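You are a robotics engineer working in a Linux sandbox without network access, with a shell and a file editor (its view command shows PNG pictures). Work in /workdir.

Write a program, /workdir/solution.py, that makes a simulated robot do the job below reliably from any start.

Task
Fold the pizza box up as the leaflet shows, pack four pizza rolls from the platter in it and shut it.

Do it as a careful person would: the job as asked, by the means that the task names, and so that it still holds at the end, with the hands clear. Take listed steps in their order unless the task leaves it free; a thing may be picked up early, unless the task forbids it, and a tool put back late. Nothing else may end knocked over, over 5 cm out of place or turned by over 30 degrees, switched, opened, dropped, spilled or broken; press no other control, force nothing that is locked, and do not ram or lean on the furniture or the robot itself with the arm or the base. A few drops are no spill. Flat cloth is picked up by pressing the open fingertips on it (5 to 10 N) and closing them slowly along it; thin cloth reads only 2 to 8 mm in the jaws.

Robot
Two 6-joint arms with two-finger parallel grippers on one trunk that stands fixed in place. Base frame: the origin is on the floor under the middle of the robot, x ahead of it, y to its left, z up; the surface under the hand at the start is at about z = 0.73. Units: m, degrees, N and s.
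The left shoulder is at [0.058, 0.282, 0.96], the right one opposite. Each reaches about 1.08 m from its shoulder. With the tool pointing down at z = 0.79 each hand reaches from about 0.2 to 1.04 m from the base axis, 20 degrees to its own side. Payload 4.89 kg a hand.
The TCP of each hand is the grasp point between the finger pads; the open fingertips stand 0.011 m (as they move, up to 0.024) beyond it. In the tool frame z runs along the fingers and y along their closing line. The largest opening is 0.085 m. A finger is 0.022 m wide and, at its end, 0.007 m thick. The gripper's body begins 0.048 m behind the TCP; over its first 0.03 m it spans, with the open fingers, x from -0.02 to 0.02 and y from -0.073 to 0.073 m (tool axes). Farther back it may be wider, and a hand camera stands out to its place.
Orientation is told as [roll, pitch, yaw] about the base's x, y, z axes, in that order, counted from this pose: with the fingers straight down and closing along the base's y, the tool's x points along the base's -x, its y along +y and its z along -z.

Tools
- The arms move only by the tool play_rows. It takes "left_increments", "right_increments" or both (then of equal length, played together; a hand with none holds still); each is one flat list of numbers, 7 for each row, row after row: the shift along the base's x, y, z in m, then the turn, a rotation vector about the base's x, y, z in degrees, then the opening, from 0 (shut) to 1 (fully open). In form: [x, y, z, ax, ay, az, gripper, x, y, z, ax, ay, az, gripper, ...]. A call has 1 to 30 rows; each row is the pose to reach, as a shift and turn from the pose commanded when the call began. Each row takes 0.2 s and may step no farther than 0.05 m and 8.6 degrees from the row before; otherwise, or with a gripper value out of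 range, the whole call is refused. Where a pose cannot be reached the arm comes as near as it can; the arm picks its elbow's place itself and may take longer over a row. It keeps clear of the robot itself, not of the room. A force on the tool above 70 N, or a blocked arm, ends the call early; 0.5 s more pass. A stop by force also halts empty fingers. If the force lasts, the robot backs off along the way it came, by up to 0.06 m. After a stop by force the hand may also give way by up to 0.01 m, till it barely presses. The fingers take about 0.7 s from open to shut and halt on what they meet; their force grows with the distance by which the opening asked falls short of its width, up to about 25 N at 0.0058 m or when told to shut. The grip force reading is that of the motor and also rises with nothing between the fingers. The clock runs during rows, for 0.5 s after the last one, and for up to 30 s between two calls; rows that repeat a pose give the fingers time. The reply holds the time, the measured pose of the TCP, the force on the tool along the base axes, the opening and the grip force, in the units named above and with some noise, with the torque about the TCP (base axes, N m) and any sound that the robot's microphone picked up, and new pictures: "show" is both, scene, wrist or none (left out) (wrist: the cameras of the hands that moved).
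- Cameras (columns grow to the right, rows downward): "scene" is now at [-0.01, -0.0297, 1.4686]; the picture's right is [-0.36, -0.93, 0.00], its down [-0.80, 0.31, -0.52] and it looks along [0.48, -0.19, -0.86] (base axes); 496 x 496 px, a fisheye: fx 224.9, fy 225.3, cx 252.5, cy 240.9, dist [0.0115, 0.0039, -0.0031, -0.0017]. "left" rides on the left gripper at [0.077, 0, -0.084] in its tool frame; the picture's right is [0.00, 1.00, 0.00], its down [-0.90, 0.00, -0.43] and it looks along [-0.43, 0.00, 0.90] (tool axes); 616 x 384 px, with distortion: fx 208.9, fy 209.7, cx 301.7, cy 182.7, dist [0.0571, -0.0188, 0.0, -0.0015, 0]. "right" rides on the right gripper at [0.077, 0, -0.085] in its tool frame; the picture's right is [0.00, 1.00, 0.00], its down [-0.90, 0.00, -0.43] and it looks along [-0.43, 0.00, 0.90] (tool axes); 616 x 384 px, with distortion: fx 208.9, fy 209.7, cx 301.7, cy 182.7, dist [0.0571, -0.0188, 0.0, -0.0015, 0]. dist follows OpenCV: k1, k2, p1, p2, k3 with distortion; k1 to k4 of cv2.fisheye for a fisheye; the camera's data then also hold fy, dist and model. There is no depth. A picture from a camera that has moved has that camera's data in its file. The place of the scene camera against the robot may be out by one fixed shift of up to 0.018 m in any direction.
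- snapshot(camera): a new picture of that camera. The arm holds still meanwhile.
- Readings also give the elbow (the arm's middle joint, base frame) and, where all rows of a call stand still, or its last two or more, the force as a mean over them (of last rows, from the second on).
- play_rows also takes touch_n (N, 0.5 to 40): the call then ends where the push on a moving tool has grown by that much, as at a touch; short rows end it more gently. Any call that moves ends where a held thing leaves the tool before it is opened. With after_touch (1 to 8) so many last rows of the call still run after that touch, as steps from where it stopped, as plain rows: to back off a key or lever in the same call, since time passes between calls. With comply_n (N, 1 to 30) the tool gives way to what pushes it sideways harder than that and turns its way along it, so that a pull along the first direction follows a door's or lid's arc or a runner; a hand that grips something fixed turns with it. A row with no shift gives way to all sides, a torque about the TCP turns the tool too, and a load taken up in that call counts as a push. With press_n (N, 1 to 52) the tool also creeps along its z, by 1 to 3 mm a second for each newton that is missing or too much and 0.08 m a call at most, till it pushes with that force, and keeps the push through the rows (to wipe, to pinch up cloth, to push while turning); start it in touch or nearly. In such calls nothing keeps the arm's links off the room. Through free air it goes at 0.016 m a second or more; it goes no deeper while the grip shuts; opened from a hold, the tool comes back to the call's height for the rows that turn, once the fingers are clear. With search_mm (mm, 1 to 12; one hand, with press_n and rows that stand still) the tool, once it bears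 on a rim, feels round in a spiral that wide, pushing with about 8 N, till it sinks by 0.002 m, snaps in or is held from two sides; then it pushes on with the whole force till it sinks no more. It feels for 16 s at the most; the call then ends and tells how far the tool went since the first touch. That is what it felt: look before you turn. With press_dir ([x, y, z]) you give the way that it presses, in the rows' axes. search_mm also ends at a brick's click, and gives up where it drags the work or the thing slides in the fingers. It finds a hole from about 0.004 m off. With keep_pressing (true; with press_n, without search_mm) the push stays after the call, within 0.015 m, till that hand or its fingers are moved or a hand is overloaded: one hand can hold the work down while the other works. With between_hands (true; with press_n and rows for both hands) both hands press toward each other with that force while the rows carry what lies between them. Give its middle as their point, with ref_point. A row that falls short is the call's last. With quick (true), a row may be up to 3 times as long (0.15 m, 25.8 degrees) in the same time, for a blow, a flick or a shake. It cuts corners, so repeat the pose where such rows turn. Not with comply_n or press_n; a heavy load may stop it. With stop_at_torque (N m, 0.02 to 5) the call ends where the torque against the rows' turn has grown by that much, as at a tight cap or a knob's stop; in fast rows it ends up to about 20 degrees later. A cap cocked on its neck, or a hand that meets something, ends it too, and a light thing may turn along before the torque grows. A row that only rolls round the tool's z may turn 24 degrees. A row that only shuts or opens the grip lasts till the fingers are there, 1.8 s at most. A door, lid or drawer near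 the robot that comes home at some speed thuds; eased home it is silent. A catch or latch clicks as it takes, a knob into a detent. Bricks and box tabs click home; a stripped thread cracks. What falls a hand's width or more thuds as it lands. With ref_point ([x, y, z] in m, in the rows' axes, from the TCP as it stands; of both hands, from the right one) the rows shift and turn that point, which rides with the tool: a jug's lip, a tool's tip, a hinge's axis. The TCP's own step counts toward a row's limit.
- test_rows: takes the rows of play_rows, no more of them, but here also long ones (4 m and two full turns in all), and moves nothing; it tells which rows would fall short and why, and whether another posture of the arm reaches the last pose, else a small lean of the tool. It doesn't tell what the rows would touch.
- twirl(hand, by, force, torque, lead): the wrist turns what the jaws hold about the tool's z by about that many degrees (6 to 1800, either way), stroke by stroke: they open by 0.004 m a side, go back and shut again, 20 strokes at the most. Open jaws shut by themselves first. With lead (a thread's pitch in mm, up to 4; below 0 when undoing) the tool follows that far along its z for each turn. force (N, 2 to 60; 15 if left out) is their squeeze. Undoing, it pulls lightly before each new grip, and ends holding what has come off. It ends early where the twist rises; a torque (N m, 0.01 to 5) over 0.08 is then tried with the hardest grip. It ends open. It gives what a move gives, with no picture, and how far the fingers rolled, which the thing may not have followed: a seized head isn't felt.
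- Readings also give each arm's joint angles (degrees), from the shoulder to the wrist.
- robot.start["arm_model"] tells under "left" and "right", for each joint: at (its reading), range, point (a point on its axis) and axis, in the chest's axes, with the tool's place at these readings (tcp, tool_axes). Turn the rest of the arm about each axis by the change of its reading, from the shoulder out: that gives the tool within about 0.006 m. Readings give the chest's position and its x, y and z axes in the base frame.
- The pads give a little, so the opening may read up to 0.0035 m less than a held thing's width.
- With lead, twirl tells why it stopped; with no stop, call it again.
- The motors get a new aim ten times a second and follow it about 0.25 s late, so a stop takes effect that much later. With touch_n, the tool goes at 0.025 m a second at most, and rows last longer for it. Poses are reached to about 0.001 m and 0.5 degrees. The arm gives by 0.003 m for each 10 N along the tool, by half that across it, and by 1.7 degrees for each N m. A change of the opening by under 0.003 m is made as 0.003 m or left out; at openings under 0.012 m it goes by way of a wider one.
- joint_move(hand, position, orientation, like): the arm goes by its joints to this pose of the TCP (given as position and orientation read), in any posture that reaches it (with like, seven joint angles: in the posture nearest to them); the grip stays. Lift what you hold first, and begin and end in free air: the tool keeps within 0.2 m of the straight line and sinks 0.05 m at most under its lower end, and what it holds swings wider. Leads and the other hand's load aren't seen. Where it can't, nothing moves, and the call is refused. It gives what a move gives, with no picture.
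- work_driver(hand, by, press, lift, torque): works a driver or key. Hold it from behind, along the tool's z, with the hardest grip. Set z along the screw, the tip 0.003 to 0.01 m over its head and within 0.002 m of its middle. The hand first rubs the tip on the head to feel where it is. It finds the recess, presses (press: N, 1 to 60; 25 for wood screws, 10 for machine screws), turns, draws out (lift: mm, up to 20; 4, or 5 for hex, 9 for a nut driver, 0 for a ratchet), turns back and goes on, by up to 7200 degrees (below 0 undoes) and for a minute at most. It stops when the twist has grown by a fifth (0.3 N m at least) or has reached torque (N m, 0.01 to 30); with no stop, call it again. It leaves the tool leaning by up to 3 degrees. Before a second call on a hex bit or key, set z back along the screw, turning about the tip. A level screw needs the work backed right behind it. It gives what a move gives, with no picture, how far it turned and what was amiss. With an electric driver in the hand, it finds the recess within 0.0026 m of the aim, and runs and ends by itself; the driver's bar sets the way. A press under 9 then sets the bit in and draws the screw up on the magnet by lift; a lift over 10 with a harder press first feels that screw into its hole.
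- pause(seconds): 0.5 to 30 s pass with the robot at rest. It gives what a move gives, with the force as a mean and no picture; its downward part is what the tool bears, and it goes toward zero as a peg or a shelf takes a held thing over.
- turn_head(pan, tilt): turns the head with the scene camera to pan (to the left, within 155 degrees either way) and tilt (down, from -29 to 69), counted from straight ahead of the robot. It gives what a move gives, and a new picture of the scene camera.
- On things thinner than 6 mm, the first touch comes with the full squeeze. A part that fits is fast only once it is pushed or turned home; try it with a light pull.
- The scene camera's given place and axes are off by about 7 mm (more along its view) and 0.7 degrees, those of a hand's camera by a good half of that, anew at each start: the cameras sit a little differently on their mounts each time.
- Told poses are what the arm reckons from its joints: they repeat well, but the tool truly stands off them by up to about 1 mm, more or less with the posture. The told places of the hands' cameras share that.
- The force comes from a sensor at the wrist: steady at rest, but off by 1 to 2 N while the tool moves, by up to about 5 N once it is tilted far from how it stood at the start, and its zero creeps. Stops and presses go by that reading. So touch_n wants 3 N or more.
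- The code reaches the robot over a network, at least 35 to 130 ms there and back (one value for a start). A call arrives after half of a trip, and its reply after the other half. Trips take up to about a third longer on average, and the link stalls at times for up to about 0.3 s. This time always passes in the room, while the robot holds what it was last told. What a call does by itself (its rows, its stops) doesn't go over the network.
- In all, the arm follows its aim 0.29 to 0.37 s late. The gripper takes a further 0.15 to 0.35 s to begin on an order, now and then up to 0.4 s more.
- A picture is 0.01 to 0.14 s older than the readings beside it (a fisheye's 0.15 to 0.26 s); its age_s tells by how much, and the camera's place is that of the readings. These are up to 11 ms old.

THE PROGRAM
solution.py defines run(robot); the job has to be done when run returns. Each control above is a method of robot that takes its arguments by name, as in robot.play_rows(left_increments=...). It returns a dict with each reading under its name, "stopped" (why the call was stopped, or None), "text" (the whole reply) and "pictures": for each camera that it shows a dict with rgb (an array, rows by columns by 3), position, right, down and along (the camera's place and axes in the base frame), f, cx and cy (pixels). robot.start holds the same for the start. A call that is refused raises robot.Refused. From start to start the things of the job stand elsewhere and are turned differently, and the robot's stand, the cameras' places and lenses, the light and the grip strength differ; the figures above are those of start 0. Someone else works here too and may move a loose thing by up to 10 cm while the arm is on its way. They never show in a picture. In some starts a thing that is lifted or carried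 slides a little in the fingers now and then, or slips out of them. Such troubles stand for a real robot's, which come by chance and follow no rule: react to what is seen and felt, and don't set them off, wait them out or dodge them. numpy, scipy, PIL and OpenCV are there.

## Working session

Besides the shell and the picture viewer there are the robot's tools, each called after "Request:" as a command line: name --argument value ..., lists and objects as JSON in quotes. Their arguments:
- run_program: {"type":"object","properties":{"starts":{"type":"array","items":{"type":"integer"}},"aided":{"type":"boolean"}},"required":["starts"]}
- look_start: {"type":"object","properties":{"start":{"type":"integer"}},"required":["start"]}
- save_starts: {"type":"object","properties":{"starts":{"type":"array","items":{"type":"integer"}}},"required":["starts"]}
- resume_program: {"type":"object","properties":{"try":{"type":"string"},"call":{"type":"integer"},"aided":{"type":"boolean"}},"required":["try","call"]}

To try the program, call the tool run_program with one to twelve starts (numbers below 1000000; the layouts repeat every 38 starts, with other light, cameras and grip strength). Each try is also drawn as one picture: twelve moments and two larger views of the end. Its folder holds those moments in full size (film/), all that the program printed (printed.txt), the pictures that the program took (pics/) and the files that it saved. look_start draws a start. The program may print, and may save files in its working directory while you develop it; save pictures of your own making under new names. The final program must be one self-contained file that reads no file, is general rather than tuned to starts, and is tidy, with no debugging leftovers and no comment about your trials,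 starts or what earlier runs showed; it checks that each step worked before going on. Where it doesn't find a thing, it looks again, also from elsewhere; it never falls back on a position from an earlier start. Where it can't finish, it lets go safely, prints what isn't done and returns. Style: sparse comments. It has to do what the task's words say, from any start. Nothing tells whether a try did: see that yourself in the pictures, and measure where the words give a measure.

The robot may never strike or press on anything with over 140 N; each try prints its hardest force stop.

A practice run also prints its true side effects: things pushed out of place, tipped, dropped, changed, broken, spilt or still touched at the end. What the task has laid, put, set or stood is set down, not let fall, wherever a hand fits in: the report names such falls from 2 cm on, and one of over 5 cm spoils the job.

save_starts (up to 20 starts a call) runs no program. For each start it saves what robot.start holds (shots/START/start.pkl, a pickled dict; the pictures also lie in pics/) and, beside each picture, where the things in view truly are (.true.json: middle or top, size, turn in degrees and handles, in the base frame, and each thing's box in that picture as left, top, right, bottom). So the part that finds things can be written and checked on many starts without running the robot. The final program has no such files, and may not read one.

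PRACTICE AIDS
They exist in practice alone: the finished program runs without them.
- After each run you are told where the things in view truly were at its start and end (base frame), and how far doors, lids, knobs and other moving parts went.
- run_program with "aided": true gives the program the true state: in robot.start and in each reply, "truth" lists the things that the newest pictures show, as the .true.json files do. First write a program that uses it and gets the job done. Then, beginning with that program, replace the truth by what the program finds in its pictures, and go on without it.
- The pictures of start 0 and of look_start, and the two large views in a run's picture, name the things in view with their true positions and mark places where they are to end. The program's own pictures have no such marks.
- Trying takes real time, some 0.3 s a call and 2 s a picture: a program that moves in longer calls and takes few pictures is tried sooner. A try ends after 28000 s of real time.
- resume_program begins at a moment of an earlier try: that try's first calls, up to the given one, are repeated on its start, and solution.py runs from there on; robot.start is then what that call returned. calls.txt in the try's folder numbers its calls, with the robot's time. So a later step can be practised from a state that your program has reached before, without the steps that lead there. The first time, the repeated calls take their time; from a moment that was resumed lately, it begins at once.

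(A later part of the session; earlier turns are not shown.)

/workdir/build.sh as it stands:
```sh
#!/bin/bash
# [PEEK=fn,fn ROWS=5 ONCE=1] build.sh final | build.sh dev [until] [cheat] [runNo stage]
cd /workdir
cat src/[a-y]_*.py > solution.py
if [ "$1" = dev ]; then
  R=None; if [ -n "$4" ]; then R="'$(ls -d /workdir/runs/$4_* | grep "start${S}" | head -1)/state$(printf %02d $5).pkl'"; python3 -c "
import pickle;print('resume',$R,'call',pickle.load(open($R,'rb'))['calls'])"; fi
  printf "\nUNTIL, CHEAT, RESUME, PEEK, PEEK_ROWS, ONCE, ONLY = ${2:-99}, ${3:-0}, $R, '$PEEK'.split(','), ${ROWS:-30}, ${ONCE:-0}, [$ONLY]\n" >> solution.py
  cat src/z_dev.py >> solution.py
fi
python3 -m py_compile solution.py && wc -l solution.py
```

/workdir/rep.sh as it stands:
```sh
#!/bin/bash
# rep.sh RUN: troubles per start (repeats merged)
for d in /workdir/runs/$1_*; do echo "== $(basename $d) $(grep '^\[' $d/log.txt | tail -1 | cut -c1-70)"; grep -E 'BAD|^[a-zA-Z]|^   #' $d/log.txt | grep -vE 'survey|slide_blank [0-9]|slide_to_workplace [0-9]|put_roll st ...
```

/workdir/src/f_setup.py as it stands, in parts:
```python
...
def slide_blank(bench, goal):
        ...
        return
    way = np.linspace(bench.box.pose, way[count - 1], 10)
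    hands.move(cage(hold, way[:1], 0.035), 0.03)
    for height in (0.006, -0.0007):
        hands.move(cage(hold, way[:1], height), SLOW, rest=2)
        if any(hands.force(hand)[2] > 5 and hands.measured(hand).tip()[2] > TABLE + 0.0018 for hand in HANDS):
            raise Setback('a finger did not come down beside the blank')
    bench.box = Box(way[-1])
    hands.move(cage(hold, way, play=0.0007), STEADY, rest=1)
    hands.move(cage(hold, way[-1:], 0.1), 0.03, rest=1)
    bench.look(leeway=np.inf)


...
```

Request:
run_program --starts '[69,61,45,18,2,34]' --aided true

```text
start 69: the program ran to its end; ended at 37 s after 26 calls; force stops 0; side effects: none; picture: runs/058_start69/film.png
truly, at the start (base frame, m): pizza box middle [0.675, -0.244, 0.731], turned 96.0 degrees; pizza roll middle [0.97, -0.077, 0.745], turned -100.0 degrees; pizza box inside top [0.673, -0.244, 0.733], turned 96.0 degrees; pizza roll middle [1.024, -0.013, 0.745], turned -170.0 degrees; pizza roll middle [0.954, 0.046, 0.745], turned 50.0 degrees; pizza roll middle [0.9, -0.018, 0.745], turned 120.0 degrees; pizza box left side middle [0.685, -0.355, 0.731], turned to -0.0 degrees (shut 90.0, open 0.0); pizza box left front ear middle [0.802, -0.344, 0.731], turned to -0.0 degrees (shut 90.0, open 0.0); pizza box left back ear middle [0.569, -0.366, 0.731], turned to 0.0 degrees (shut 90.0, open 0.0); pizza box front wall middle [0.791, -0.232, 0.731], turned to -0.0 degrees (shut 90.0, open 0.0); pizza box wall top middle [0.82, -0.23, 0.731], turned to -0.0 degrees (shut 90.0, open 0.0); pizza box back wall middle [0.558, -0.255, 0.731], turned to -0.0 degrees (shut 90.0, open 0.0); pizza box inner wall middle [0.848, -0.227, 0.731], turned to 0.0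 degrees (shut 90.0, open 0.0); pizza box leaflet middle [1.004, -0.399, 0.863], turned -138.0 degrees; pizza box right side middle [0.664, -0.132, 0.731], turned to 0.0 degrees (shut 90.0, open 0.0); pizza box right front ear middle [0.781, -0.121, 0.731], turned to -0.0 degrees (shut 90.0, open 0.0)
truly, at the end (base frame, m): pizza box middle [0.592, -0.208, 0.732], turned 148.0 degrees; pizza box inside top [0.591, -0.21, 0.733], turned 148.0 degrees; pizza box back wall middle [0.53, -0.308, 0.732], turned to -0.0 degrees (shut 90.0, open 0.0); pizza box front wall middle [0.653, -0.108, 0.732], turned to -0.0 degrees (shut 90.0, open 0.0); pizza box wall top middle [0.668, -0.084, 0.731], turned to 0.0 degrees (shut 90.0, open 0.0); pizza box right back ear middle [0.435, -0.249, 0.732], turned to 0.0 degrees (shut 90.0, open 0.0); pizza box lid middle [0.472, -0.403, 0.731], turned to 0.0 degrees (shut 90.0, open 0.0); pizza box left back ear middle [0.626, -0.366, 0.732], turned to 1.3 degrees (shut 90.0, open 0.0); pizza box right side middle [0.496, -0.149, 0.731], turned to -0.0 degrees (shut 90.0, open 0.0); pizza box left side middle [0.687, -0.267, 0.732], turned to 0.0 degrees (shut 90.0, open 0.0); pizza box right front ear middle [0.558, -0.049, 0.732], turned to 1.3 degrees (shut 90.0, open 0.0); pizza box inner wall middle [0.683, -0.06, 0.732], turned to 0.0 degrees (shut 90.0, open 0.0); pizza box left front ear middle [0.749, -0.167, 0.732], turned to 0.0 degrees (shut 90.0, open 0.0); pizza box right lid wing middle [0.383, -0.353, 0.732], turned to 0.0 degrees (shut 90.0, open 0.0); pizza box left lid wing middle [0.557, -0.46, 0.732], turned to 0.0 degrees (shut 90.0, open 0.0); pizza box lid flap middle [0.415, -0.495, 0.731], turned to 0.0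 degrees (shut 90.0, open 0.0)
truly, parts that move: pizza box left side turns from 90 (shut) to 0 (open) degrees: -0 at the start, -0 to -0 on the way, 0 at the end; pizza box left front ear turns from 90 (shut) to 0 (open) degrees: -0 at the start, -0 to -0 on the way, 0 at the end; pizza box left back ear turns from 90 (shut) to 0 (open) degrees: 0 at the start, 0 to 1.3 on the way, 1.3 at the end; pizza box front wall turns from 90 (shut) to 0 (open) degrees: -0 at the start, -0 to -0 on the way, -0 at the end; pizza box wall top turns from 90 (shut) to 0 (open) degrees: -0 at the start, -0 to -0 on the way, 0 at the end; pizza box back wall turns from 90 (shut) to 0 (open) degrees: -0 at the start, -0 to -0 on the way, -0 at the end; pizza box inner wall turns from 90 (shut) to 0 (open) degrees: 0 at the start, 0 to 0 on the way, 0 at the end; pizza box right side turns from 90 (shut) to 0 (open) degrees: 0 at the start, 0 to 0 on the way, -0 at the end

start 61: the program ran to its end; ended at 34 s after 26 calls; force stops 0; side effects: none; picture: runs/058_start61/film.png
truly, at the start (base frame, m): pizza box middle [0.676, -0.211, 0.731], turned 118.0 degrees; pizza roll middle [0.932, 0.028, 0.745], turned 176.0 degrees; pizza box inside top [0.674, -0.212, 0.733], turned 118.0 degrees; pizza roll middle [0.878, 0.102, 0.745], turned 36.0 degrees; pizza roll middle [0.864, -0.022, 0.745], turned -114.0 degrees; pizza roll middle [0.81, 0.052, 0.745], turned 106.0 degrees; pizza box back wall middle [0.572, -0.266, 0.731], turned to -0.0 degrees (shut 90.0, open 0.0); pizza box lid middle [0.473, -0.318, 0.731], turned to 0.0 degrees (shut 90.0, open 0.0); pizza box right back ear middle [0.52, -0.167, 0.731], turned to 0.0 degrees (shut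 90.0, open 0.0); pizza box right lid wing middle [0.422, -0.23, 0.731], turned to 0.0 degrees (shut 90.0, open 0.0); pizza box left lid wing middle [0.518, -0.41, 0.731], turned to 0.0 degrees (shut 90.0, open 0.0); pizza box left back ear middle [0.625, -0.365, 0.731], turned to 0.0 degrees (shut 90.0, open 0.0); pizza box lid flap middle [0.378, -0.369, 0.731], turned to 0.0 degrees (shut 90.0, open 0.0); pizza box right side middle [0.623, -0.112, 0.731], turned to 0.0 degrees (shut 90.0, open 0.0); pizza box left side middle [0.728, -0.31, 0.731], turned to 0.0 degrees (shut 90.0, open 0.0); pizza box right front ear middle [0.727, -0.057, 0.731], turned to -0.0 degrees (shut 90.0, open 0.0)
truly, at the end (base frame, m): pizza box middle [0.571, -0.231, 0.732], turned 146.0 degrees; pizza box inside top [0.57, -0.233, 0.733], turned 146.0 degrees; pizza roll middle [0.864, -0.022, 0.745], turned -114.0 degrees; pizza roll middle [0.81, 0.052, 0.745], turned 106.0 degrees; pizza box back wall middle [0.506, -0.329, 0.732], turned to -0.0 degrees (shut 90.0, open 0.0); pizza box front wall middle [0.636, -0.134, 0.732], turned to 0.0 degrees (shut 90.0, open 0.0); pizza box wall top middle [0.652, -0.11, 0.732], turned to 0.0 degrees (shut 90.0, open 0.0); pizza box lid middle [0.443, -0.422, 0.731], turned to 0.0 degrees (shut 90.0, open 0.0); pizza box right back ear middle [0.413, -0.266, 0.732], turned to 0.0 degrees (shut 90.0, open 0.0); pizza box left back ear middle [0.599, -0.39, 0.732], turned to 0.0 degrees (shut 90.0, open 0.0); pizza box left side middle [0.664, -0.293, 0.732], turned to -0.0 degrees (shut 90.0, open 0.0); pizza box right side middle [0.478, -0.169, 0.731], turned to -0.0 degrees (shut 90.0, open 0.0); pizza box inner wall middle [0.668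, -0.086, 0.732], turned to 0.0 degrees (shut 90.0, open 0.0); pizza box left front ear middle [0.729, -0.196, 0.732], turned to 0.0 degrees (shut 90.0, open 0.0); pizza box right front ear middle [0.543, -0.071, 0.731], turned to -0.2 degrees (shut 90.0, open 0.0); pizza box right lid wing middle [0.357, -0.368, 0.732], turned to 0.0 degrees (shut 90.0, open 0.0)
truly, parts that move: pizza box back wall turns from 90 (shut) to 0 (open) degrees: -0 at the start, -0 to -0 on the way, -0 at the end; pizza box lid turns from 90 (shut) to 0 (open) degrees: 0 at the start, 0 to 0 on the way, 0 at the end; pizza box right back ear turns from 90 (shut) to 0 (open) degrees: 0 at the start, 0 to 0 on the way, 0 at the end; pizza box right lid wing turns from 90 (shut) to 0 (open) degrees: 0 at the start, 0 to 0 on the way, 0 at the end; pizza box left lid wing turns from 90 (shut) to 0 (open) degrees: 0 at the start, 0 to 0 on the way, 0 at the end; pizza box left back ear turns from 90 (shut) to 0 (open) degrees: 0 at the start, 0 to 0 on the way, 0 at the end; pizza box lid flap turns from 90 (shut) to 0 (open) degrees: 0 at the start, 0 to 0 on the way, 0 at the end; pizza box right side turns from 90 (shut) to 0 (open) degrees: 0 at the start, 0 to 0 on the way, -0 at the end

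start 45: the program ran to its end; ended at 47 s after 36 calls; force stops 0; side effects: none; picture: runs/058_start45/film.png
truly, at the start (base frame, m): pizza box middle [0.75, -0.082, 0.731], turned 119.0 degrees; pizza roll middle [0.987, 0.186, 0.745], turned -35.0 degrees; pizza box inside top [0.748, -0.082, 0.733], turned 119.0 degrees; pizza roll middle [0.934, 0.111, 0.745], turned 105.0 degrees; pizza roll middle [0.865, 0.159, 0.745], turned 175.0 degrees; pizza roll middle [0.919, 0.234, 0.745], turned 35.0 degrees; pizza box lid middle [0.548, -0.191, 0.731], turned to 0.0 degrees (shut 90.0, open 0.0); pizza box back wall middle [0.647, -0.138, 0.731], turned to -0.0 degrees (shut 90.0, open 0.0); pizza box left lid wing middle [0.594, -0.282, 0.731], turned to 0.0 degrees (shut 90.0, open 0.0); pizza box left back ear middle [0.701, -0.236, 0.731], turned to 0.0 degrees (shut 90.0, open 0.0); pizza box right lid wing middle [0.497, -0.103, 0.731], turned to 0.0 degrees (shut 90.0, open 0.0); pizza box lid flap middle [0.454, -0.243, 0.731], turned to 0.0 degrees (shut 90.0, open 0.0); pizza box right back ear middle [0.594, -0.039, 0.731], turned to 0.0 degrees (shut 90.0, open 0.0); pizza box left side middle [0.803, -0.18, 0.731], turned to 0.0 degrees (shut 90.0, open 0.0); pizza box right side middle [0.696, 0.017, 0.731], turned to 0.0 degrees (shut 90.0, open 0.0); pizza box front wall middle [0.853, -0.026, 0.731], turned to -0.0 degrees (shut 90.0, open 0.0)
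truly, at the end (base frame, m): pizza box middle [0.632, -0.072, 0.732], turned 149.0 degrees; pizza box inside top [0.632, -0.073, 0.733], turned 149.0 degrees; pizza roll middle [0.865, 0.159, 0.745], turned 175.0 degrees; pizza box back wall middle [0.571, -0.172, 0.732], turned to -0.0 degrees (shut 90.0, open 0.0); pizza box front wall middle [0.694, 0.028, 0.732], turned to 0.0 degrees (shut 90.0, open 0.0); pizza box wall top middle [0.709, 0.053, 0.732], turned to 0.0 degrees (shut 90.0, open 0.0); pizza box right back ear middle [0.476, -0.113, 0.732], turned to 0.0 degrees (shut 90.0, open 0.0); pizza box lid middle [0.513, -0.267, 0.731], turned to 0.0 degrees (shut 90.0, open 0.0); pizza box right side middle [0.537, -0.013, 0.732], turned to -0.0 degrees (shut 90.0, open 0.0); pizza box left back ear middle [0.667, -0.23, 0.732], turned to 0.4 degrees (shut 90.0, open 0.0); pizza box left side middle [0.728, -0.13, 0.732], turned to -0.0 degrees (shut 90.0, open 0.0); pizza box right front ear middle [0.598, 0.087, 0.732], turned to 0.7 degrees (shut 90.0, open 0.0); pizza box inner wall middle [0.724, 0.077, 0.732], turned to 0.0 degrees (shut 90.0, open 0.0); pizza box left front ear middle [0.789, -0.03, 0.732], turned to 0.0 degrees (shut 90.0, open 0.0); pizza box right lid wing middle [0.424, -0.217, 0.732], turned to 0.0 degrees (shut 90.0, open 0.0); pizza box left lid wing middle [0.598, -0.323, 0.731], turned to 0.0 degrees (shut 90.0, open 0.0)
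truly, parts that move: pizza box lid turns from 90 (shut) to 0 (open) degrees: 0 at the start, 0 to 0 on the way, 0 at the end; pizza box back wall turns from 90 (shut) to 0 (open) degrees: -0 at the start, -0 to -0 on the way, -0 at the end; pizza box left lid wing turns from 90 (shut) to 0 (open) degrees: 0 at the start, 0 to 0 on the way, 0 at the end; pizza box left back ear turns from 90 (shut) to 0 (open) degrees: 0 at the start, 0 to 0.4 on the way, 0.4 at the end; pizza box right lid wing turns from 90 (shut) to 0 (open) degrees: 0 at the start, 0 to 0 on the way, 0 at the end; pizza box lid flap turns from 90 (shut) to 0 (open) degrees: 0 at the start, 0 to 0 on the way, 0 at the end; pizza box right back ear turns from 90 (shut) to 0 (open) degrees: 0 at the start, 0 to 0 on the way, 0 at the end; pizza box left side turns from 90 (shut) to 0 (open) degrees: 0 at the start, 0 to 0 on the way, -0 at the end

start 18: the program ran to its end; ended at 32 s after 26 calls; force stops 0; side effects: none; picture: runs/058_start18/film.png
truly, at the start (base frame, m): pizza box middle [0.638, -0.167, 0.731], turned 107.0 degrees; pizza roll middle [0.92, 0.0, 0.745], turned 103.0 degrees; pizza box inside top [0.636, -0.168, 0.733], turned 107.0 degrees; pizza roll middle [0.99, 0.046, 0.745], turned 33.0 degrees; pizza roll middle [1.04, -0.031, 0.745], turned 173.0 degrees; pizza roll middle [0.97, -0.077, 0.745], turned -117.0 degrees; pizza box left side middle [0.67, -0.275, 0.731], turned to -0.0 degrees (shut 90.0, open 0.0); pizza box left back ear middle [0.558, -0.308, 0.731], turned to 0.0 degrees (shut 90.0, open 0.0); pizza box left front ear middle [0.783, -0.241, 0.731], turned to -0.0 degrees (shut 90.0, open 0.0); pizza box leaflet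 middle [0.987, -0.399, 0.863], turned -132.0 degrees; pizza box right front ear middle [0.718, -0.026, 0.731], turned to -0.0 degrees (shut 90.0, open 0.0); pizza box left lid wing middle [0.445, -0.332, 0.731], turned to 0.0 degrees (shut 90.0, open 0.0); pizza box back wall middle [0.526, -0.201, 0.731], turned to -0.0 degrees (shut 90.0, open 0.0); pizza box right side middle [0.606, -0.06, 0.731], turned to -0.0 degrees (shut 90.0, open 0.0); pizza box front wall middle [0.75, -0.133, 0.731], turned to -0.0 degrees (shut 90.0, open 0.0); pizza box wall top middle [0.778, -0.125, 0.731], turned to -0.0 degrees (shut 90.0, open 0.0)
truly, at the end (base frame, m): pizza box middle [0.651, -0.117, 0.732], turned 152.0 degrees; pizza box inside top [0.65, -0.118, 0.733], turned 152.0 degrees; pizza roll middle [0.97, -0.077, 0.745], turned -117.0 degrees; pizza box back wall middle [0.597, -0.221, 0.732], turned to -0.0 degrees (shut 90.0, open 0.0); pizza box front wall middle [0.705, -0.013, 0.732], turned to 0.0 degrees (shut 90.0, open 0.0); pizza box lid middle [0.545, -0.32, 0.732], turned to 0.0 degrees (shut 90.0, open 0.0); pizza box wall top middle [0.719, 0.013, 0.732], turned to 0.0 degrees (shut 90.0, open 0.0); pizza box right back ear middle [0.498, -0.169, 0.732], turned to 0.0 degrees (shut 90.0, open 0.0); pizza box left back ear middle [0.696, -0.272, 0.732], turned to 0.0 degrees (shut 90.0, open 0.0); pizza box right side middle [0.552, -0.065, 0.732], turned to -0.0 degrees (shut 90.0, open 0.0); pizza box left side middle [0.75, -0.169, 0.732], turned to 0.0 degrees (shut 90.0, open 0.0); pizza box right front ear middle [0.606, 0.039, 0.731], turned to -0.0 degrees (shut 90.0, open 0.0); pizza box inner wall middle [0.732, 0.038, 0.732], turned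 to 0.0 degrees (shut 90.0, open 0.0); pizza box left front ear middle [0.805, -0.065, 0.732], turned to 0.0 degrees (shut 90.0, open 0.0); pizza box right lid wing middle [0.453, -0.276, 0.732], turned to 0.0 degrees (shut 90.0, open 0.0); pizza box left lid wing middle [0.634, -0.37, 0.732], turned to 0.0 degrees (shut 90.0, open 0.0)
truly, parts that move: pizza box left side turns from 90 (shut) to 0 (open) degrees: -0 at the start, -0 to -0 on the way, 0 at the end; pizza box left back ear turns from 90 (shut) to 0 (open) degrees: 0 at the start, 0 to 0 on the way, 0 at the end; pizza box left front ear turns from 90 (shut) to 0 (open) degrees: -0 at the start, -0 to -0 on the way, 0 at the end; pizza box right front ear turns from 90 (shut) to 0 (open) degrees: -0 at the start, -0 to -0 on the way, -0 at the end; pizza box left lid wing turns from 90 (shut) to 0 (open) degrees: 0 at the start, 0 to 0 on the way, 0 at the end; pizza box back wall turns from 90 (shut) to 0 (open) degrees: -0 at the start, -0 to -0 on the way, -0 at the end; pizza box right side turns from 90 (shut) to 0 (open) degrees: -0 at the start, -0 to -0 on the way, -0 at the end; pizza box front wall turns from 90 (shut) to 0 (open) degrees: -0 at the start, -0 to -0 on the way, 0 at the end

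start 2: the program ran to its end; ended at 52 s after 36 calls; force stops 0; side effects: none; picture: runs/058_start2/film.png
truly, at the start (base frame, m): pizza box middle [0.796, -0.133, 0.731], turned 118.0 degrees; pizza roll middle [0.868, 0.14, 0.745], turned 126.0 degrees; pizza box inside top [0.795, -0.134, 0.733], turned 118.0 degrees; pizza roll middle [0.945, 0.089, 0.745], turned -94.0 degrees; pizza roll middle [0.915, 0.209, 0.745], turned 56.0 degrees; pizza roll middle [0.991, 0.158, 0.745], turned -164.0 degrees; pizza box right lid wing middle [0.543, -0.154, 0.731], turned to 0.0 degrees (shut 90.0, open 0.0); pizza box lid middle [0.595, -0.242, 0.731], turned to 0.0 degrees (shut 90.0, open 0.0); pizza box right back ear middle [0.64, -0.09, 0.731], turned to 0.0 degrees (shut 90.0, open 0.0); pizza box back wall middle [0.693, -0.189, 0.731], turned to -0.0 degrees (shut 90.0, open 0.0); pizza box lid flap middle [0.5, -0.293, 0.731], turned to 0.0 degrees (shut 90.0, open 0.0); pizza box left lid wing middle [0.64, -0.333, 0.731], turned to 0.0 degrees (shut 90.0, open 0.0); pizza box left back ear middle [0.747, -0.287, 0.731], turned to 0.0 degrees (shut 90.0, open 0.0); pizza box right side middle [0.743, -0.034, 0.731], turned to 0.0 degrees (shut 90.0, open 0.0); pizza box left side middle [0.85, -0.231, 0.731], turned to 0.0 degrees (shut 90.0, open 0.0); pizza box right front ear middle [0.846, 0.022, 0.731], turned to -0.0 degrees (shut 90.0, open 0.0)
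truly, at the end (base frame, m): pizza box middle [0.651, -0.119, 0.732], turned 149.0 degrees; pizza roll middle [0.868, 0.14, 0.745], turned 126.0 degrees; pizza box inside top [0.65, -0.12, 0.733], turned 149.0 degrees; pizza roll middle [0.915, 0.209, 0.745], turned 56.0 degrees; pizza box back wall middle [0.591, -0.22, 0.732], turned to -0.0 degrees (shut 90.0, open 0.0); pizza box front wall middle [0.711, -0.018, 0.732], turned to 0.0 degrees (shut 90.0, open 0.0); pizza box wall top middle [0.726, 0.007, 0.732], turned to 0.0 degrees (shut 90.0, open 0.0); pizza box right back ear middle [0.495, -0.162, 0.732], turned to 0.0 degrees (shut 90.0, open 0.0); pizza box lid middle [0.534, -0.316, 0.732], turned to 0.0 degrees (shut 90.0, open 0.0); pizza box left back ear middle [0.688, -0.276, 0.732], turned to 0.7 degrees (shut 90.0, open 0.0); pizza box right side middle [0.555, -0.062, 0.732], turned to -0.0 degrees (shut 90.0, open 0.0); pizza box left side middle [0.748, -0.176, 0.732], turned to 0.0 degrees (shut 90.0, open 0.0); pizza box inner wall middle [0.74, 0.031, 0.732], turned to 0.0 degrees (shut 90.0, open 0.0); pizza box right front ear middle [0.615, 0.039, 0.732], turned to 0.8 degrees (shut 90.0, open 0.0); pizza box left front ear middle [0.807, -0.075, 0.732], turned to 0.0 degrees (shut 90.0, open 0.0); pizza box right lid wing middle [0.445, -0.267, 0.732], turned to 0.0 degrees (shut 90.0, open 0.0)
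truly, parts that move: pizza box right lid wing turns from 90 (shut) to 0 (open) degrees: 0 at the start, 0 to 0 on the way, 0 at the end; pizza box lid turns from 90 (shut) to 0 (open) degrees: 0 at the start, 0 to 0 on the way, 0 at the end; pizza box right back ear turns from 90 (shut) to 0 (open) degrees: 0 at the start, 0 to 0 on the way, 0 at the end; pizza box back wall turns from 90 (shut) to 0 (open) degrees: -0 at the start, -0 to -0 on the way, -0 at the end; pizza box lid flap turns from 90 (shut) to 0 (open) degrees: 0 at the start, 0 to 0 on the way, 0 at the end; pizza box left lid wing turns from 90 (shut) to 0 (open) degrees: 0 at the start, 0 to 0 on the way, 0 at the end; pizza box left back ear turns from 90 (shut) to 0 (open) degrees: 0 at the start, 0 to 0.7 on the way, 0.7 at the end; pizza box right side turns from 90 (shut) to 0 (open) degrees: 0 at the start, 0 to 0 on the way, -0 at the end

start 34: the program ran to its end; ended at 35 s after 26 calls; force stops 0; side effects: none; picture: runs/058_start34/film.png
truly, at the start (base frame, m): pizza box middle [0.588, 0.254, 0.731], turned -160.0 degrees; pizza roll middle [0.646, 0.583, 0.745], turned -58.0 degrees; pizza box inside top [0.589, 0.252, 0.733], turned -160.0 degrees; pizza roll middle [0.554, 0.58, 0.745], turned 162.0 degrees; pizza roll middle [0.551, 0.664, 0.745], turned 92.0 degrees; pizza roll middle [0.643, 0.667, 0.745], turned -128.0 degrees; pizza box right lid wing middle [0.57, 0.0, 0.731], turned to 0.0 degrees (shut 90.0, open 0.0); pizza box right back ear middle [0.522, 0.106, 0.731], turned to 0.0 degrees (shut 90.0, open 0.0); pizza box lid middle [0.665, 0.038, 0.731], turned to 0.0 degrees (shut 90.0, open 0.0); pizza box right front ear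 middle [0.443, 0.326, 0.731], turned to -0.0 degrees (shut 90.0, open 0.0); pizza box inner wall middle [0.529, 0.418, 0.731], turned to -0.0 degrees (shut 90.0, open 0.0); pizza box back wall middle [0.628, 0.143, 0.731], turned to -0.0 degrees (shut 90.0, open 0.0); pizza box wall top middle [0.539, 0.391, 0.731], turned to -0.0 degrees (shut 90.0, open 0.0); pizza box front wall middle [0.548, 0.364, 0.731], turned to -0.0 degrees (shut 90.0, open 0.0); pizza box lid flap middle [0.701, -0.063, 0.731], turned to 0.0 degrees (shut 90.0, open 0.0); pizza box right side middle [0.482, 0.216, 0.731], turned to 0.0 degrees (shut 90.0, open 0.0)
truly, at the end (base frame, m): pizza box middle [0.532, 0.103, 0.732], turned 166.0 degrees; pizza box inside top [0.532, 0.101, 0.733], turned 166.0 degrees; pizza box back wall middle [0.504, -0.011, 0.732], turned to -0.0 degrees (shut 90.0, open 0.0); pizza box front wall middle [0.56, 0.217, 0.732], turned to -0.0 degrees (shut 90.0, open 0.0); pizza box wall top middle [0.567, 0.245, 0.731], turned to 0.0 degrees (shut 90.0, open 0.0); pizza box lid middle [0.477, -0.12, 0.731], turned to 0.0 degrees (shut 90.0, open 0.0); pizza box left back ear middle [0.613, -0.037, 0.732], turned to 0.0 degrees (shut 90.0, open 0.0); pizza box right back ear middle [0.395, 0.016, 0.732], turned to 0.2 degrees (shut 90.0, open 0.0); pizza box left side middle [0.641, 0.076, 0.732], turned to -0.0 degrees (shut 90.0, open 0.0); pizza box right side middle [0.423, 0.13, 0.732], turned to -0.0 degrees (shut 90.0, open 0.0); pizza box left front ear middle [0.669, 0.19, 0.732], turned to 0.2 degrees (shut 90.0, open 0.0); pizza box inner wall middle [0.574, 0.272, 0.732], turned to 0.0 degrees (shut 90.0, open 0.0); pizza box right front ear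 middle [0.451, 0.244, 0.732], turned to 0.0 degrees (shut 90.0, open 0.0); pizza box left lid wing middle [0.575, -0.147, 0.732], turned to 0.0 degrees (shut 90.0, open 0.0); pizza box right lid wing middle [0.377, -0.099, 0.732], turned to 0.0 degrees (shut 90.0, open 0.0); pizza box lid flap middle [0.451, -0.224, 0.732], turned to 0.0 degrees (shut 90.0, open 0.0)
truly, parts that move: pizza box right lid wing turns from 90 (shut) to 0 (open) degrees: 0 at the start, 0 to 0 on the way, 0 at the end; pizza box right back ear turns from 90 (shut) to 0 (open) degrees: 0 at the start, 0 to 0.2 on the way, 0.2 at the end; pizza box lid turns from 90 (shut) to 0 (open) degrees: 0 at the start, 0 to 0 on the way, 0 at the end; pizza box right front ear turns from 90 (shut) to 0 (open) degrees: -0 at the start, -0 to -0 on the way, 0 at the end; pizza box inner wall turns from 90 (shut) to 0 (open) degrees: -0 at the start, -0 to -0 on the way, 0 at the end; pizza box back wall turns from 90 (shut) to 0 (open) degrees: -0 at the start, -0 to -0 on the way, -0 at the end; pizza box wall top turns from 90 (shut) to 0 (open) degrees: -0 at the start, -0 to -0 on the way, 0 at the end; pizza box front wall turns from 90 (shut) to 0 (open) degrees: -0 at the start, -0 to -0 on the way, -0 at the end
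```

```bash
cd /workdir; for s in 69 45 2 61 18 34; do grep 'slide_blank ' runs/058_start$s/moves.txt | awk 'NR%5==3||NR%5==4' | sed 's/slide_to_workplace.slide_blank//' | cut -c1-130; done; ./rep.sh 058; grep -h err runs/058*/log.txt | grep -v survey | cut -c1-60 | head -20
```

```text
#10 t16  L(136.2 -149.5 -0.3) F(0.1 -0.0 1.3) g46.4 f0.1 R(-136.0 147.2 0.3) F(-0.2 0.6 2.9) g46.4
#11 t23  L(127.7 -141.3 -0.4) F(0.6 -1.8 0.0) g46.4 f0.0 R(-127.7 139.1 0.2) F(-0.2 3.9 3.7) g46.4
#10 t16  L(141.7 197.7 0.4) F(0.1 -0.0 1.7) g66.6 f0.2 R(-141.2 197.2 0.2) F(0.6 -0.1 4.3) g66.6
#11 t19  L(130.5 199.9 0.3) F(1.4 -1.7 3.2) g66.9 f0.6 R(-129.5 199.4 0.4) F(-1.9 -2.7 3.1) g66.6
#20 t29  L(136.3 -149.4 0.2) F(0.7 0.9 2.7) g46.4 f0.0 R(-136.6 147.5 0.2) F(0.9 -0.1 2.3) g46.1
#21 t34  L(127.3 -141.1 -0.9) F(-0.0 -0.1 0.0) g46.4 f0.1 R(-128.8 139.3 0.2) F(-0.6 2.4 3.1) g46.4
#10 t16  L(140.9 196.7 1.0) F(1.8 -0.5 5.1) g66.9 f0.6 R(-141.6 196.9 0.1) F(0.1 1.3 3.7) g66.3
#11 t20  L(129.0 198.6 0.7) F(2.4 -3.7 5.7) g67.3 f2.3 R(-129.3 199.5 0.2) F(-0.8 -1.1 2.6) g66.9
#20 t31  L(135.7 -149.4 0.7) F(1.0 0.6 4.6) g46.4 f0.6 R(-136.2 147.9 0.0) F(0.6 0.3 0.6) g46.4
#21 t38  L(128.2 -140.6 -1.2) F(0.4 -0.9 -0.3) g46.4 f0.7 R(-127.4 138.8 0.0) F(-0.5 0.6 0.6) g46.4
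#10 t16  L(136.7 -150.0 -0.7) F(-0.1 0.3 0.5) g46.5 f0.1 R(-136.2 147.4 0.1) F(-0.6 -1.0 0.8) g46.5
#11 t20  L(128.0 -141.5 -1.1) F(0.1 -0.3 0.5) g46.5 f0.3 R(-127.2 138.6 0.3) F(-0.9 -0.0 3.2) g46.5
#10 t15  L(135.5 -150.0 0.5) F(-0.0 0.6 2.9) g46.4 f0.4 R(-136.6 147.0 0.0) F(-0.0 0.3 2.9) g46.4
#11 t20  L(127.4 -141.6 -0.6) F(-1.2 0.3 0.1) g46.4 f0.1 R(-127.7 138.6 -0.4) F(0.7 1.8 2.7) g46.4
#10 t14  L(-136.7 -149.6 0.8) F(0.8 -0.8 3.7) g46.4 f0.1 R(136.5 147.8 0.6) F(0.3 0.2 2.8) g46.4
#11 t21  L(-127.8 -141.4 0.3) F(0.5 -3.1 3.9) g46.4 f1.3 R(128.0 138.7 0.2) F(0.2 -1.8 3.3) g46.4
== 058_start18 [0] #0 t0 place the blank 
== 058_start2 [0] #0 t0 place the blank 
== 058_start34 [0] #0 t0 place the blank 
== 058_start45 [0] #0 t0 place the blank 
== 058_start61 [0] #0 t0 place the blank 
== 058_start69 [0] #0 t0 place the blank 
  #7 t10 slide_blank 169/193 err 1.6 2.2 -0.1 0.1s
  #14 t21 slide_blank 155/178 err 1.3 2.7 -0.3 0.1s
  #7 t11 slide_blank 212/213 err 2.7 0.2 -0.2 0.1s
  #14 t21 slide_blank 212/212 err 2.6 0.7 -0.2 0.1s
  #17 t25 slide_blank 183/185 err 3.4 -2.8 0.2 0.2s
  #24 t40 slide_blank 157/170 err 3.0 -3.4 0.0 0.2s
  #7 t9 slide_blank 229/234 err -2.0 -2.6 -0.5 0.2s
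  #14 t22 slide_blank 154/155 err -1.8 1.4 -0.6 0.1s
  #7 t11 slide_blank 233/256 err 0.9 -3.3 -0.2 0.3s
  #14 t21 slide_blank 238/262 err 0.6 -3.4 -0.2 0.1s
  #17 t24 slide_blank 168/189 err 2.2 -2.5 -1.0 0.2s
  #24 t36 slide_blank 155/172 err 4.0 -2.9 -0.2 0.2s
  #7 t10 slide_blank 149/188 err -0.6 -0.4 -0.3 0.3s
  #14 t22 slide_blank 144/175 err -0.3 -0.0 -0.3 0.1s
  #7 t11 slide_blank 152/165 err 5.5 -0.2 0.3 BAD 0.2s
  #14 t24 slide_blank 137/164 err 3.2 -2.2 -0.5 0.1s
```

```bash
cd /workdir && sed -i 's/way, play=0.0007)/way, play=0.0012)/' src/f_setup.py && ./build.sh dev && rm -rf src_059 && cp -r src src_059
```

```text
1890 solution.py
```

Request:
run_program --starts '[76,77,78,83,87,90,92,98,102,106,108,111]' --aided true

```text
start 76: the program ran to its end; ended at 662 s after 337 calls; force stops 0; side effects: none; picture: runs/059_start76/film.png
truly, at the start (base frame, m): pizza box middle [0.675, -0.1, 0.731], turned 122.0 degrees; pizza roll middle [0.95, 0.065, 0.745], turned -105.0 degrees; pizza box inside top [0.674, -0.101, 0.733], turned 122.0 degrees; pizza roll middle [0.885, 0.13, 0.745], turned 115.0 degrees; pizza roll middle [0.945, 0.19, 0.745], turned 45.0 degrees; pizza roll middle [1.01, 0.124, 0.745], turned -175.0 degrees; pizza box left back ear middle [0.634, -0.257, 0.731], turned to 0.0 degrees (shut 90.0, open 0.0); pizza box back wall middle [0.575, -0.162, 0.731], turned to -0.0 degrees (shut 90.0, open 0.0); pizza box left side middle [0.734, -0.196, 0.731], turned to 0.0 degrees (shut 90.0, open 0.0); pizza box left lid wing middle [0.53, -0.309, 0.731], turned to 0.0 degrees (shut 90.0, open 0.0); pizza box lid middle [0.48, -0.22, 0.731], turned to 0.0 degrees (shut 90.0, open 0.0); pizza box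 right back ear middle [0.517, -0.066, 0.731], turned to 0.0 degrees (shut 90.0, open 0.0); pizza box left front ear middle [0.834, -0.134, 0.731], turned to -0.0 degrees (shut 90.0, open 0.0); pizza box right side middle [0.616, -0.005, 0.731], turned to 0.0 degrees (shut 90.0, open 0.0); pizza box front wall middle [0.775, -0.039, 0.731], turned to -0.0 degrees (shut 90.0, open 0.0); pizza box right lid wing middle [0.424, -0.135, 0.731], turned to 0.0 degrees (shut 90.0, open 0.0)
truly, at the end (base frame, m): pizza box wall top middle [0.664, 0.02, 0.783], turned to 80.6 degrees (shut 90.0, open 0.0); pizza box back wall middle [0.572, -0.135, 0.757], turned to 90.5 degrees (shut 90.0, open 0.0); pizza box front wall middle [0.665, 0.023, 0.757], turned to 89.5 degrees (shut 90.0, open 0.0); pizza box inner wall middle [0.662, 0.017, 0.758], turned to 98.5 degrees (shut 90.0, open 0.0); pizza box lid flap middle [0.658, 0.01, 0.76], turned to 102.6 degrees (shut 90.0, open 0.0); pizza box lid middle [0.616, -0.06, 0.782], turned to 90.2 degrees (shut 90.0, open 0.0); pizza box left lid wing middle [0.689, -0.099, 0.762], turned to 87.9 degrees (shut 90.0, open 0.0); pizza box right lid wing middle [0.547, -0.015, 0.762], turned to 87.9 degrees (shut 90.0, open 0.0); pizza box left side middle [0.693, -0.1, 0.757], turned to 89.3 degrees (shut 90.0, open 0.0); pizza box right side middle [0.544, -0.012, 0.757], turned to 89.3 degrees (shut 90.0, open 0.0); platter middle [0.948, 0.127, 0.735], turned -135.0 degrees; pizza box leaflet middle [0.953, -0.224, 0.863], turned -134.0 degrees
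truly, parts that move: pizza box left back ear turns from 90 (shut) to 0 (open) degrees: 0 at the start, -29 to 151 on the way, 90 at the end; pizza box back wall turns from 90 (shut) to 0 (open) degrees: -0 at the start, -0.1 to 90.5 on the way, 90.5 at the end; pizza box left side turns from 90 (shut) to 0 (open) degrees: 0 at the start, 0 to 147.1 on the way, 89.3 at the end; pizza box left lid wing turns from 90 (shut) to 0 (open) degrees: 0 at the start, 0 to 114.2 on the way, 87.9 at the end; pizza box lid turns from 90 (shut) to 0 (open) degrees: 0 at the start, -43.8 to 90.2 on the way, 90.2 at the end; pizza box right back ear turns from 90 (shut) to 0 (open) degrees: 0 at the start, -33.1 to 149.9 on the way, 90 at the end; pizza box left front ear turns from 90 (shut) to 0 (open) degrees: -0 at the start, -29.1 to 150.7 on the way, 89.6 at the end; pizza box right side turns from 90 (shut) to 0 (open) degrees: 0 at the start, -0.1 to 148 on the way, 89.3 at the end
ALL DONE

start 77: the program ran to its end; ended at 655 s after 336 calls; force stops 0; side effects: none; picture: runs/059_start77/film.png
truly, at the start (base frame, m): pizza box middle [0.491, 0.332, 0.731], turned 172.0 degrees; pizza roll middle [0.573, 0.671, 0.745], turned -129.0 degrees; pizza box inside top [0.491, 0.33, 0.733], turned 172.0 degrees; pizza roll middle [0.481, 0.669, 0.745], turned 91.0 degrees; pizza roll middle [0.483, 0.585, 0.745], turned 161.0 degrees; pizza roll middle [0.575, 0.587, 0.745], turned -59.0 degrees; pizza box lid middle [0.459, 0.105, 0.731], turned to 0.0 degrees (shut 90.0, open 0.0); pizza box lid flap middle [0.444, -0.002, 0.731], turned to 0.0 degrees (shut 90.0, open 0.0); pizza box left lid wing middle [0.56, 0.087, 0.731], turned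 to 0.0 degrees (shut 90.0, open 0.0); pizza box right lid wing middle [0.358, 0.116, 0.731], turned to 0.0 degrees (shut 90.0, open 0.0); pizza box back wall middle [0.475, 0.216, 0.731], turned to -0.0 degrees (shut 90.0, open 0.0); pizza box left back ear middle [0.586, 0.2, 0.731], turned to 0.0 degrees (shut 90.0, open 0.0); pizza box right back ear middle [0.364, 0.232, 0.731], turned to 0.0 degrees (shut 90.0, open 0.0); platter middle [0.528, 0.628, 0.735], turned -89.0 degrees; pizza box left side middle [0.602, 0.316, 0.731], turned to 0.0 degrees (shut 90.0, open 0.0); pizza box right side middle [0.38, 0.347, 0.731], turned to 0.0 degrees (shut 90.0, open 0.0)
truly, at the end (base frame, m): pizza box inside top [0.461, 0.073, 0.733], turned 180.0 degrees; pizza box wall top middle [0.462, 0.164, 0.783], turned to 80.9 degrees (shut 90.0, open 0.0); pizza box front wall middle [0.462, 0.167, 0.757], turned to 89.5 degrees (shut 90.0, open 0.0); pizza box inner wall middle [0.462, 0.16, 0.758], turned to 98.2 degrees (shut 90.0, open 0.0); pizza box back wall middle [0.461, -0.016, 0.757], turned to 90.5 degrees (shut 90.0, open 0.0); pizza box lid middle [0.461, 0.071, 0.781], turned to 90.7 degrees (shut 90.0, open 0.0); pizza box left lid wing middle [0.544, 0.073, 0.761], turned to 88.0 degrees (shut 90.0, open 0.0); pizza box right lid wing middle [0.379, 0.074, 0.761], turned to 87.9 degrees (shut 90.0, open 0.0); pizza box right side middle [0.375, 0.075, 0.757], turned to 89.5 degrees (shut 90.0, open 0.0); pizza box left side middle [0.548, 0.075, 0.757], turned to 90.0 degrees (shut 90.0, open 0.0); pizza box leaflet middle [0.873, 0.295, 0.863], turned -98.0 degrees
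truly, parts that move: pizza box lid turns from 90 (shut) to 0 (open) degrees: 0 at the start, -1.2 to 90.7 on the way, 90.7 at the end; pizza box lid flap turns from 90 (shut) to 0 (open) degrees: 0 at the start, 0 to 172 on the way, 102.6 at the end; pizza box left lid wing turns from 90 (shut) to 0 (open) degrees: 0 at the start, 0 to 110.6 on the way, 88 at the end; pizza box right lid wing turns from 90 (shut) to 0 (open) degrees: 0 at the start, 0 to 112.1 on the way, 87.9 at the end; pizza box back wall turns from 90 (shut) to 0 (open) degrees: -0 at the start, -0 to 90.5 on the way, 90.5 at the end; pizza box left back ear turns from 90 (shut) to 0 (open) degrees: 0 at the start, -27.9 to 151.3 on the way, 90 at the end; pizza box right back ear turns from 90 (shut) to 0 (open) degrees: 0 at the start, -31.7 to 151.3 on the way, 90 at the end; pizza box left side turns from 90 (shut) to 0 (open) degrees: 0 at the start, 0 to 146.7 on the way, 90 at the end
ALL DONE

start 78: the program ran to its end; ended at 665 s after 339 calls; force stops 0; side effects: none; picture: runs/059_start78/film.png
truly, at the start (base frame, m): pizza box middle [0.796, -0.133, 0.731], turned 118.0 degrees; pizza roll middle [0.868, 0.14, 0.745], turned 126.0 degrees; pizza box inside top [0.795, -0.134, 0.733], turned 118.0 degrees; pizza roll middle [0.945, 0.089, 0.745], turned -94.0 degrees; pizza roll middle [0.915, 0.209, 0.745], turned 56.0 degrees; pizza roll middle [0.991, 0.158, 0.745], turned -164.0 degrees; pizza box right lid wing middle [0.543, -0.154, 0.731], turned to 0.0 degrees (shut 90.0, open 0.0); pizza box lid middle [0.595, -0.242, 0.731], turned to 0.0 degrees (shut 90.0, open 0.0); pizza box right back ear middle [0.64, -0.09, 0.731], turned to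 0.0 degrees (shut 90.0, open 0.0); pizza box lid flap middle [0.5, -0.293, 0.731], turned to 0.0 degrees (shut 90.0, open 0.0); pizza box back wall middle [0.693, -0.189, 0.731], turned to -0.0 degrees (shut 90.0, open 0.0); pizza box left lid wing middle [0.64, -0.333, 0.731], turned to 0.0 degrees (shut 90.0, open 0.0); pizza box right side middle [0.743, -0.034, 0.731], turned to 0.0 degrees (shut 90.0, open 0.0); pizza box left back ear middle [0.747, -0.287, 0.731], turned to 0.0 degrees (shut 90.0, open 0.0); pizza box left side middle [0.85, -0.231, 0.731], turned to 0.0 degrees (shut 90.0, open 0.0); platter middle [0.93, 0.149, 0.735], turned -124.0 degrees
truly, at the end (base frame, m): pizza box wall top middle [0.698, -0.041, 0.783], turned to 80.7 degrees (shut 90.0, open 0.0); pizza box front wall middle [0.699, -0.038, 0.757], turned to 89.5 degrees (shut 90.0, open 0.0); pizza box inner wall middle [0.696, -0.044, 0.758], turned to 98.4 degrees (shut 90.0, open 0.0); pizza box back wall middle [0.603, -0.193, 0.757], turned to 90.5 degrees (shut 90.0, open 0.0); pizza box lid middle [0.649, -0.12, 0.781], turned to 90.7 degrees (shut 90.0, open 0.0); pizza box left lid wing middle [0.72, -0.161, 0.761], turned to 88.0 degrees (shut 90.0, open 0.0); pizza box right lid wing middle [0.58, -0.074, 0.761], turned to 88.0 degrees (shut 90.0, open 0.0); pizza box right side middle [0.578, -0.07, 0.757], turned to 90.0 degrees (shut 90.0, open 0.0); pizza box left side middle [0.725, -0.162, 0.757], turned to 89.9 degrees (shut 90.0, open 0.0); platter middle [0.93, 0.149, 0.735], turned -124.0 degrees; pizza box leaflet middle [1.04, -0.298, 0.863], turned -139.0 degrees
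truly, parts that move: pizza box right lid wing turns from 90 (shut) to 0 (open) degrees: 0 at the start, 0 to 116 on the way, 88 at the end; pizza box lid turns from 90 (shut) to 0 (open) degrees: 0 at the start, -6.7 to 90.7 on the way, 90.7 at the end; pizza box right back ear turns from 90 (shut) to 0 (open) degrees: 0 at the start, -33.9 to 152 on the way, 90 at the end; pizza box lid flap turns from 90 (shut) to 0 (open) degrees: 0 at the start, 0 to 172 on the way, 102.6 at the end; pizza box back wall turns from 90 (shut) to 0 (open) degrees: -0 at the start, -0 to 90.5 on the way, 90.5 at the end; pizza box left lid wing turns from 90 (shut) to 0 (open) degrees: 0 at the start, 0 to 110.3 on the way, 88 at the end; pizza box right side turns from 90 (shut) to 0 (open) degrees: 0 at the start, 0 to 148.2 on the way, 90 at the end; pizza box left back ear turns from 90 (shut) to 0 (open) degrees: 0 at the start, -27.9 to 153 on the way, 90 at the end
ALL DONE

start 83: the program ran to its end; ended at 672 s after 347 calls; force stops 1, the hardest at 70 N; side effects: none; picture: runs/059_start83/film.png
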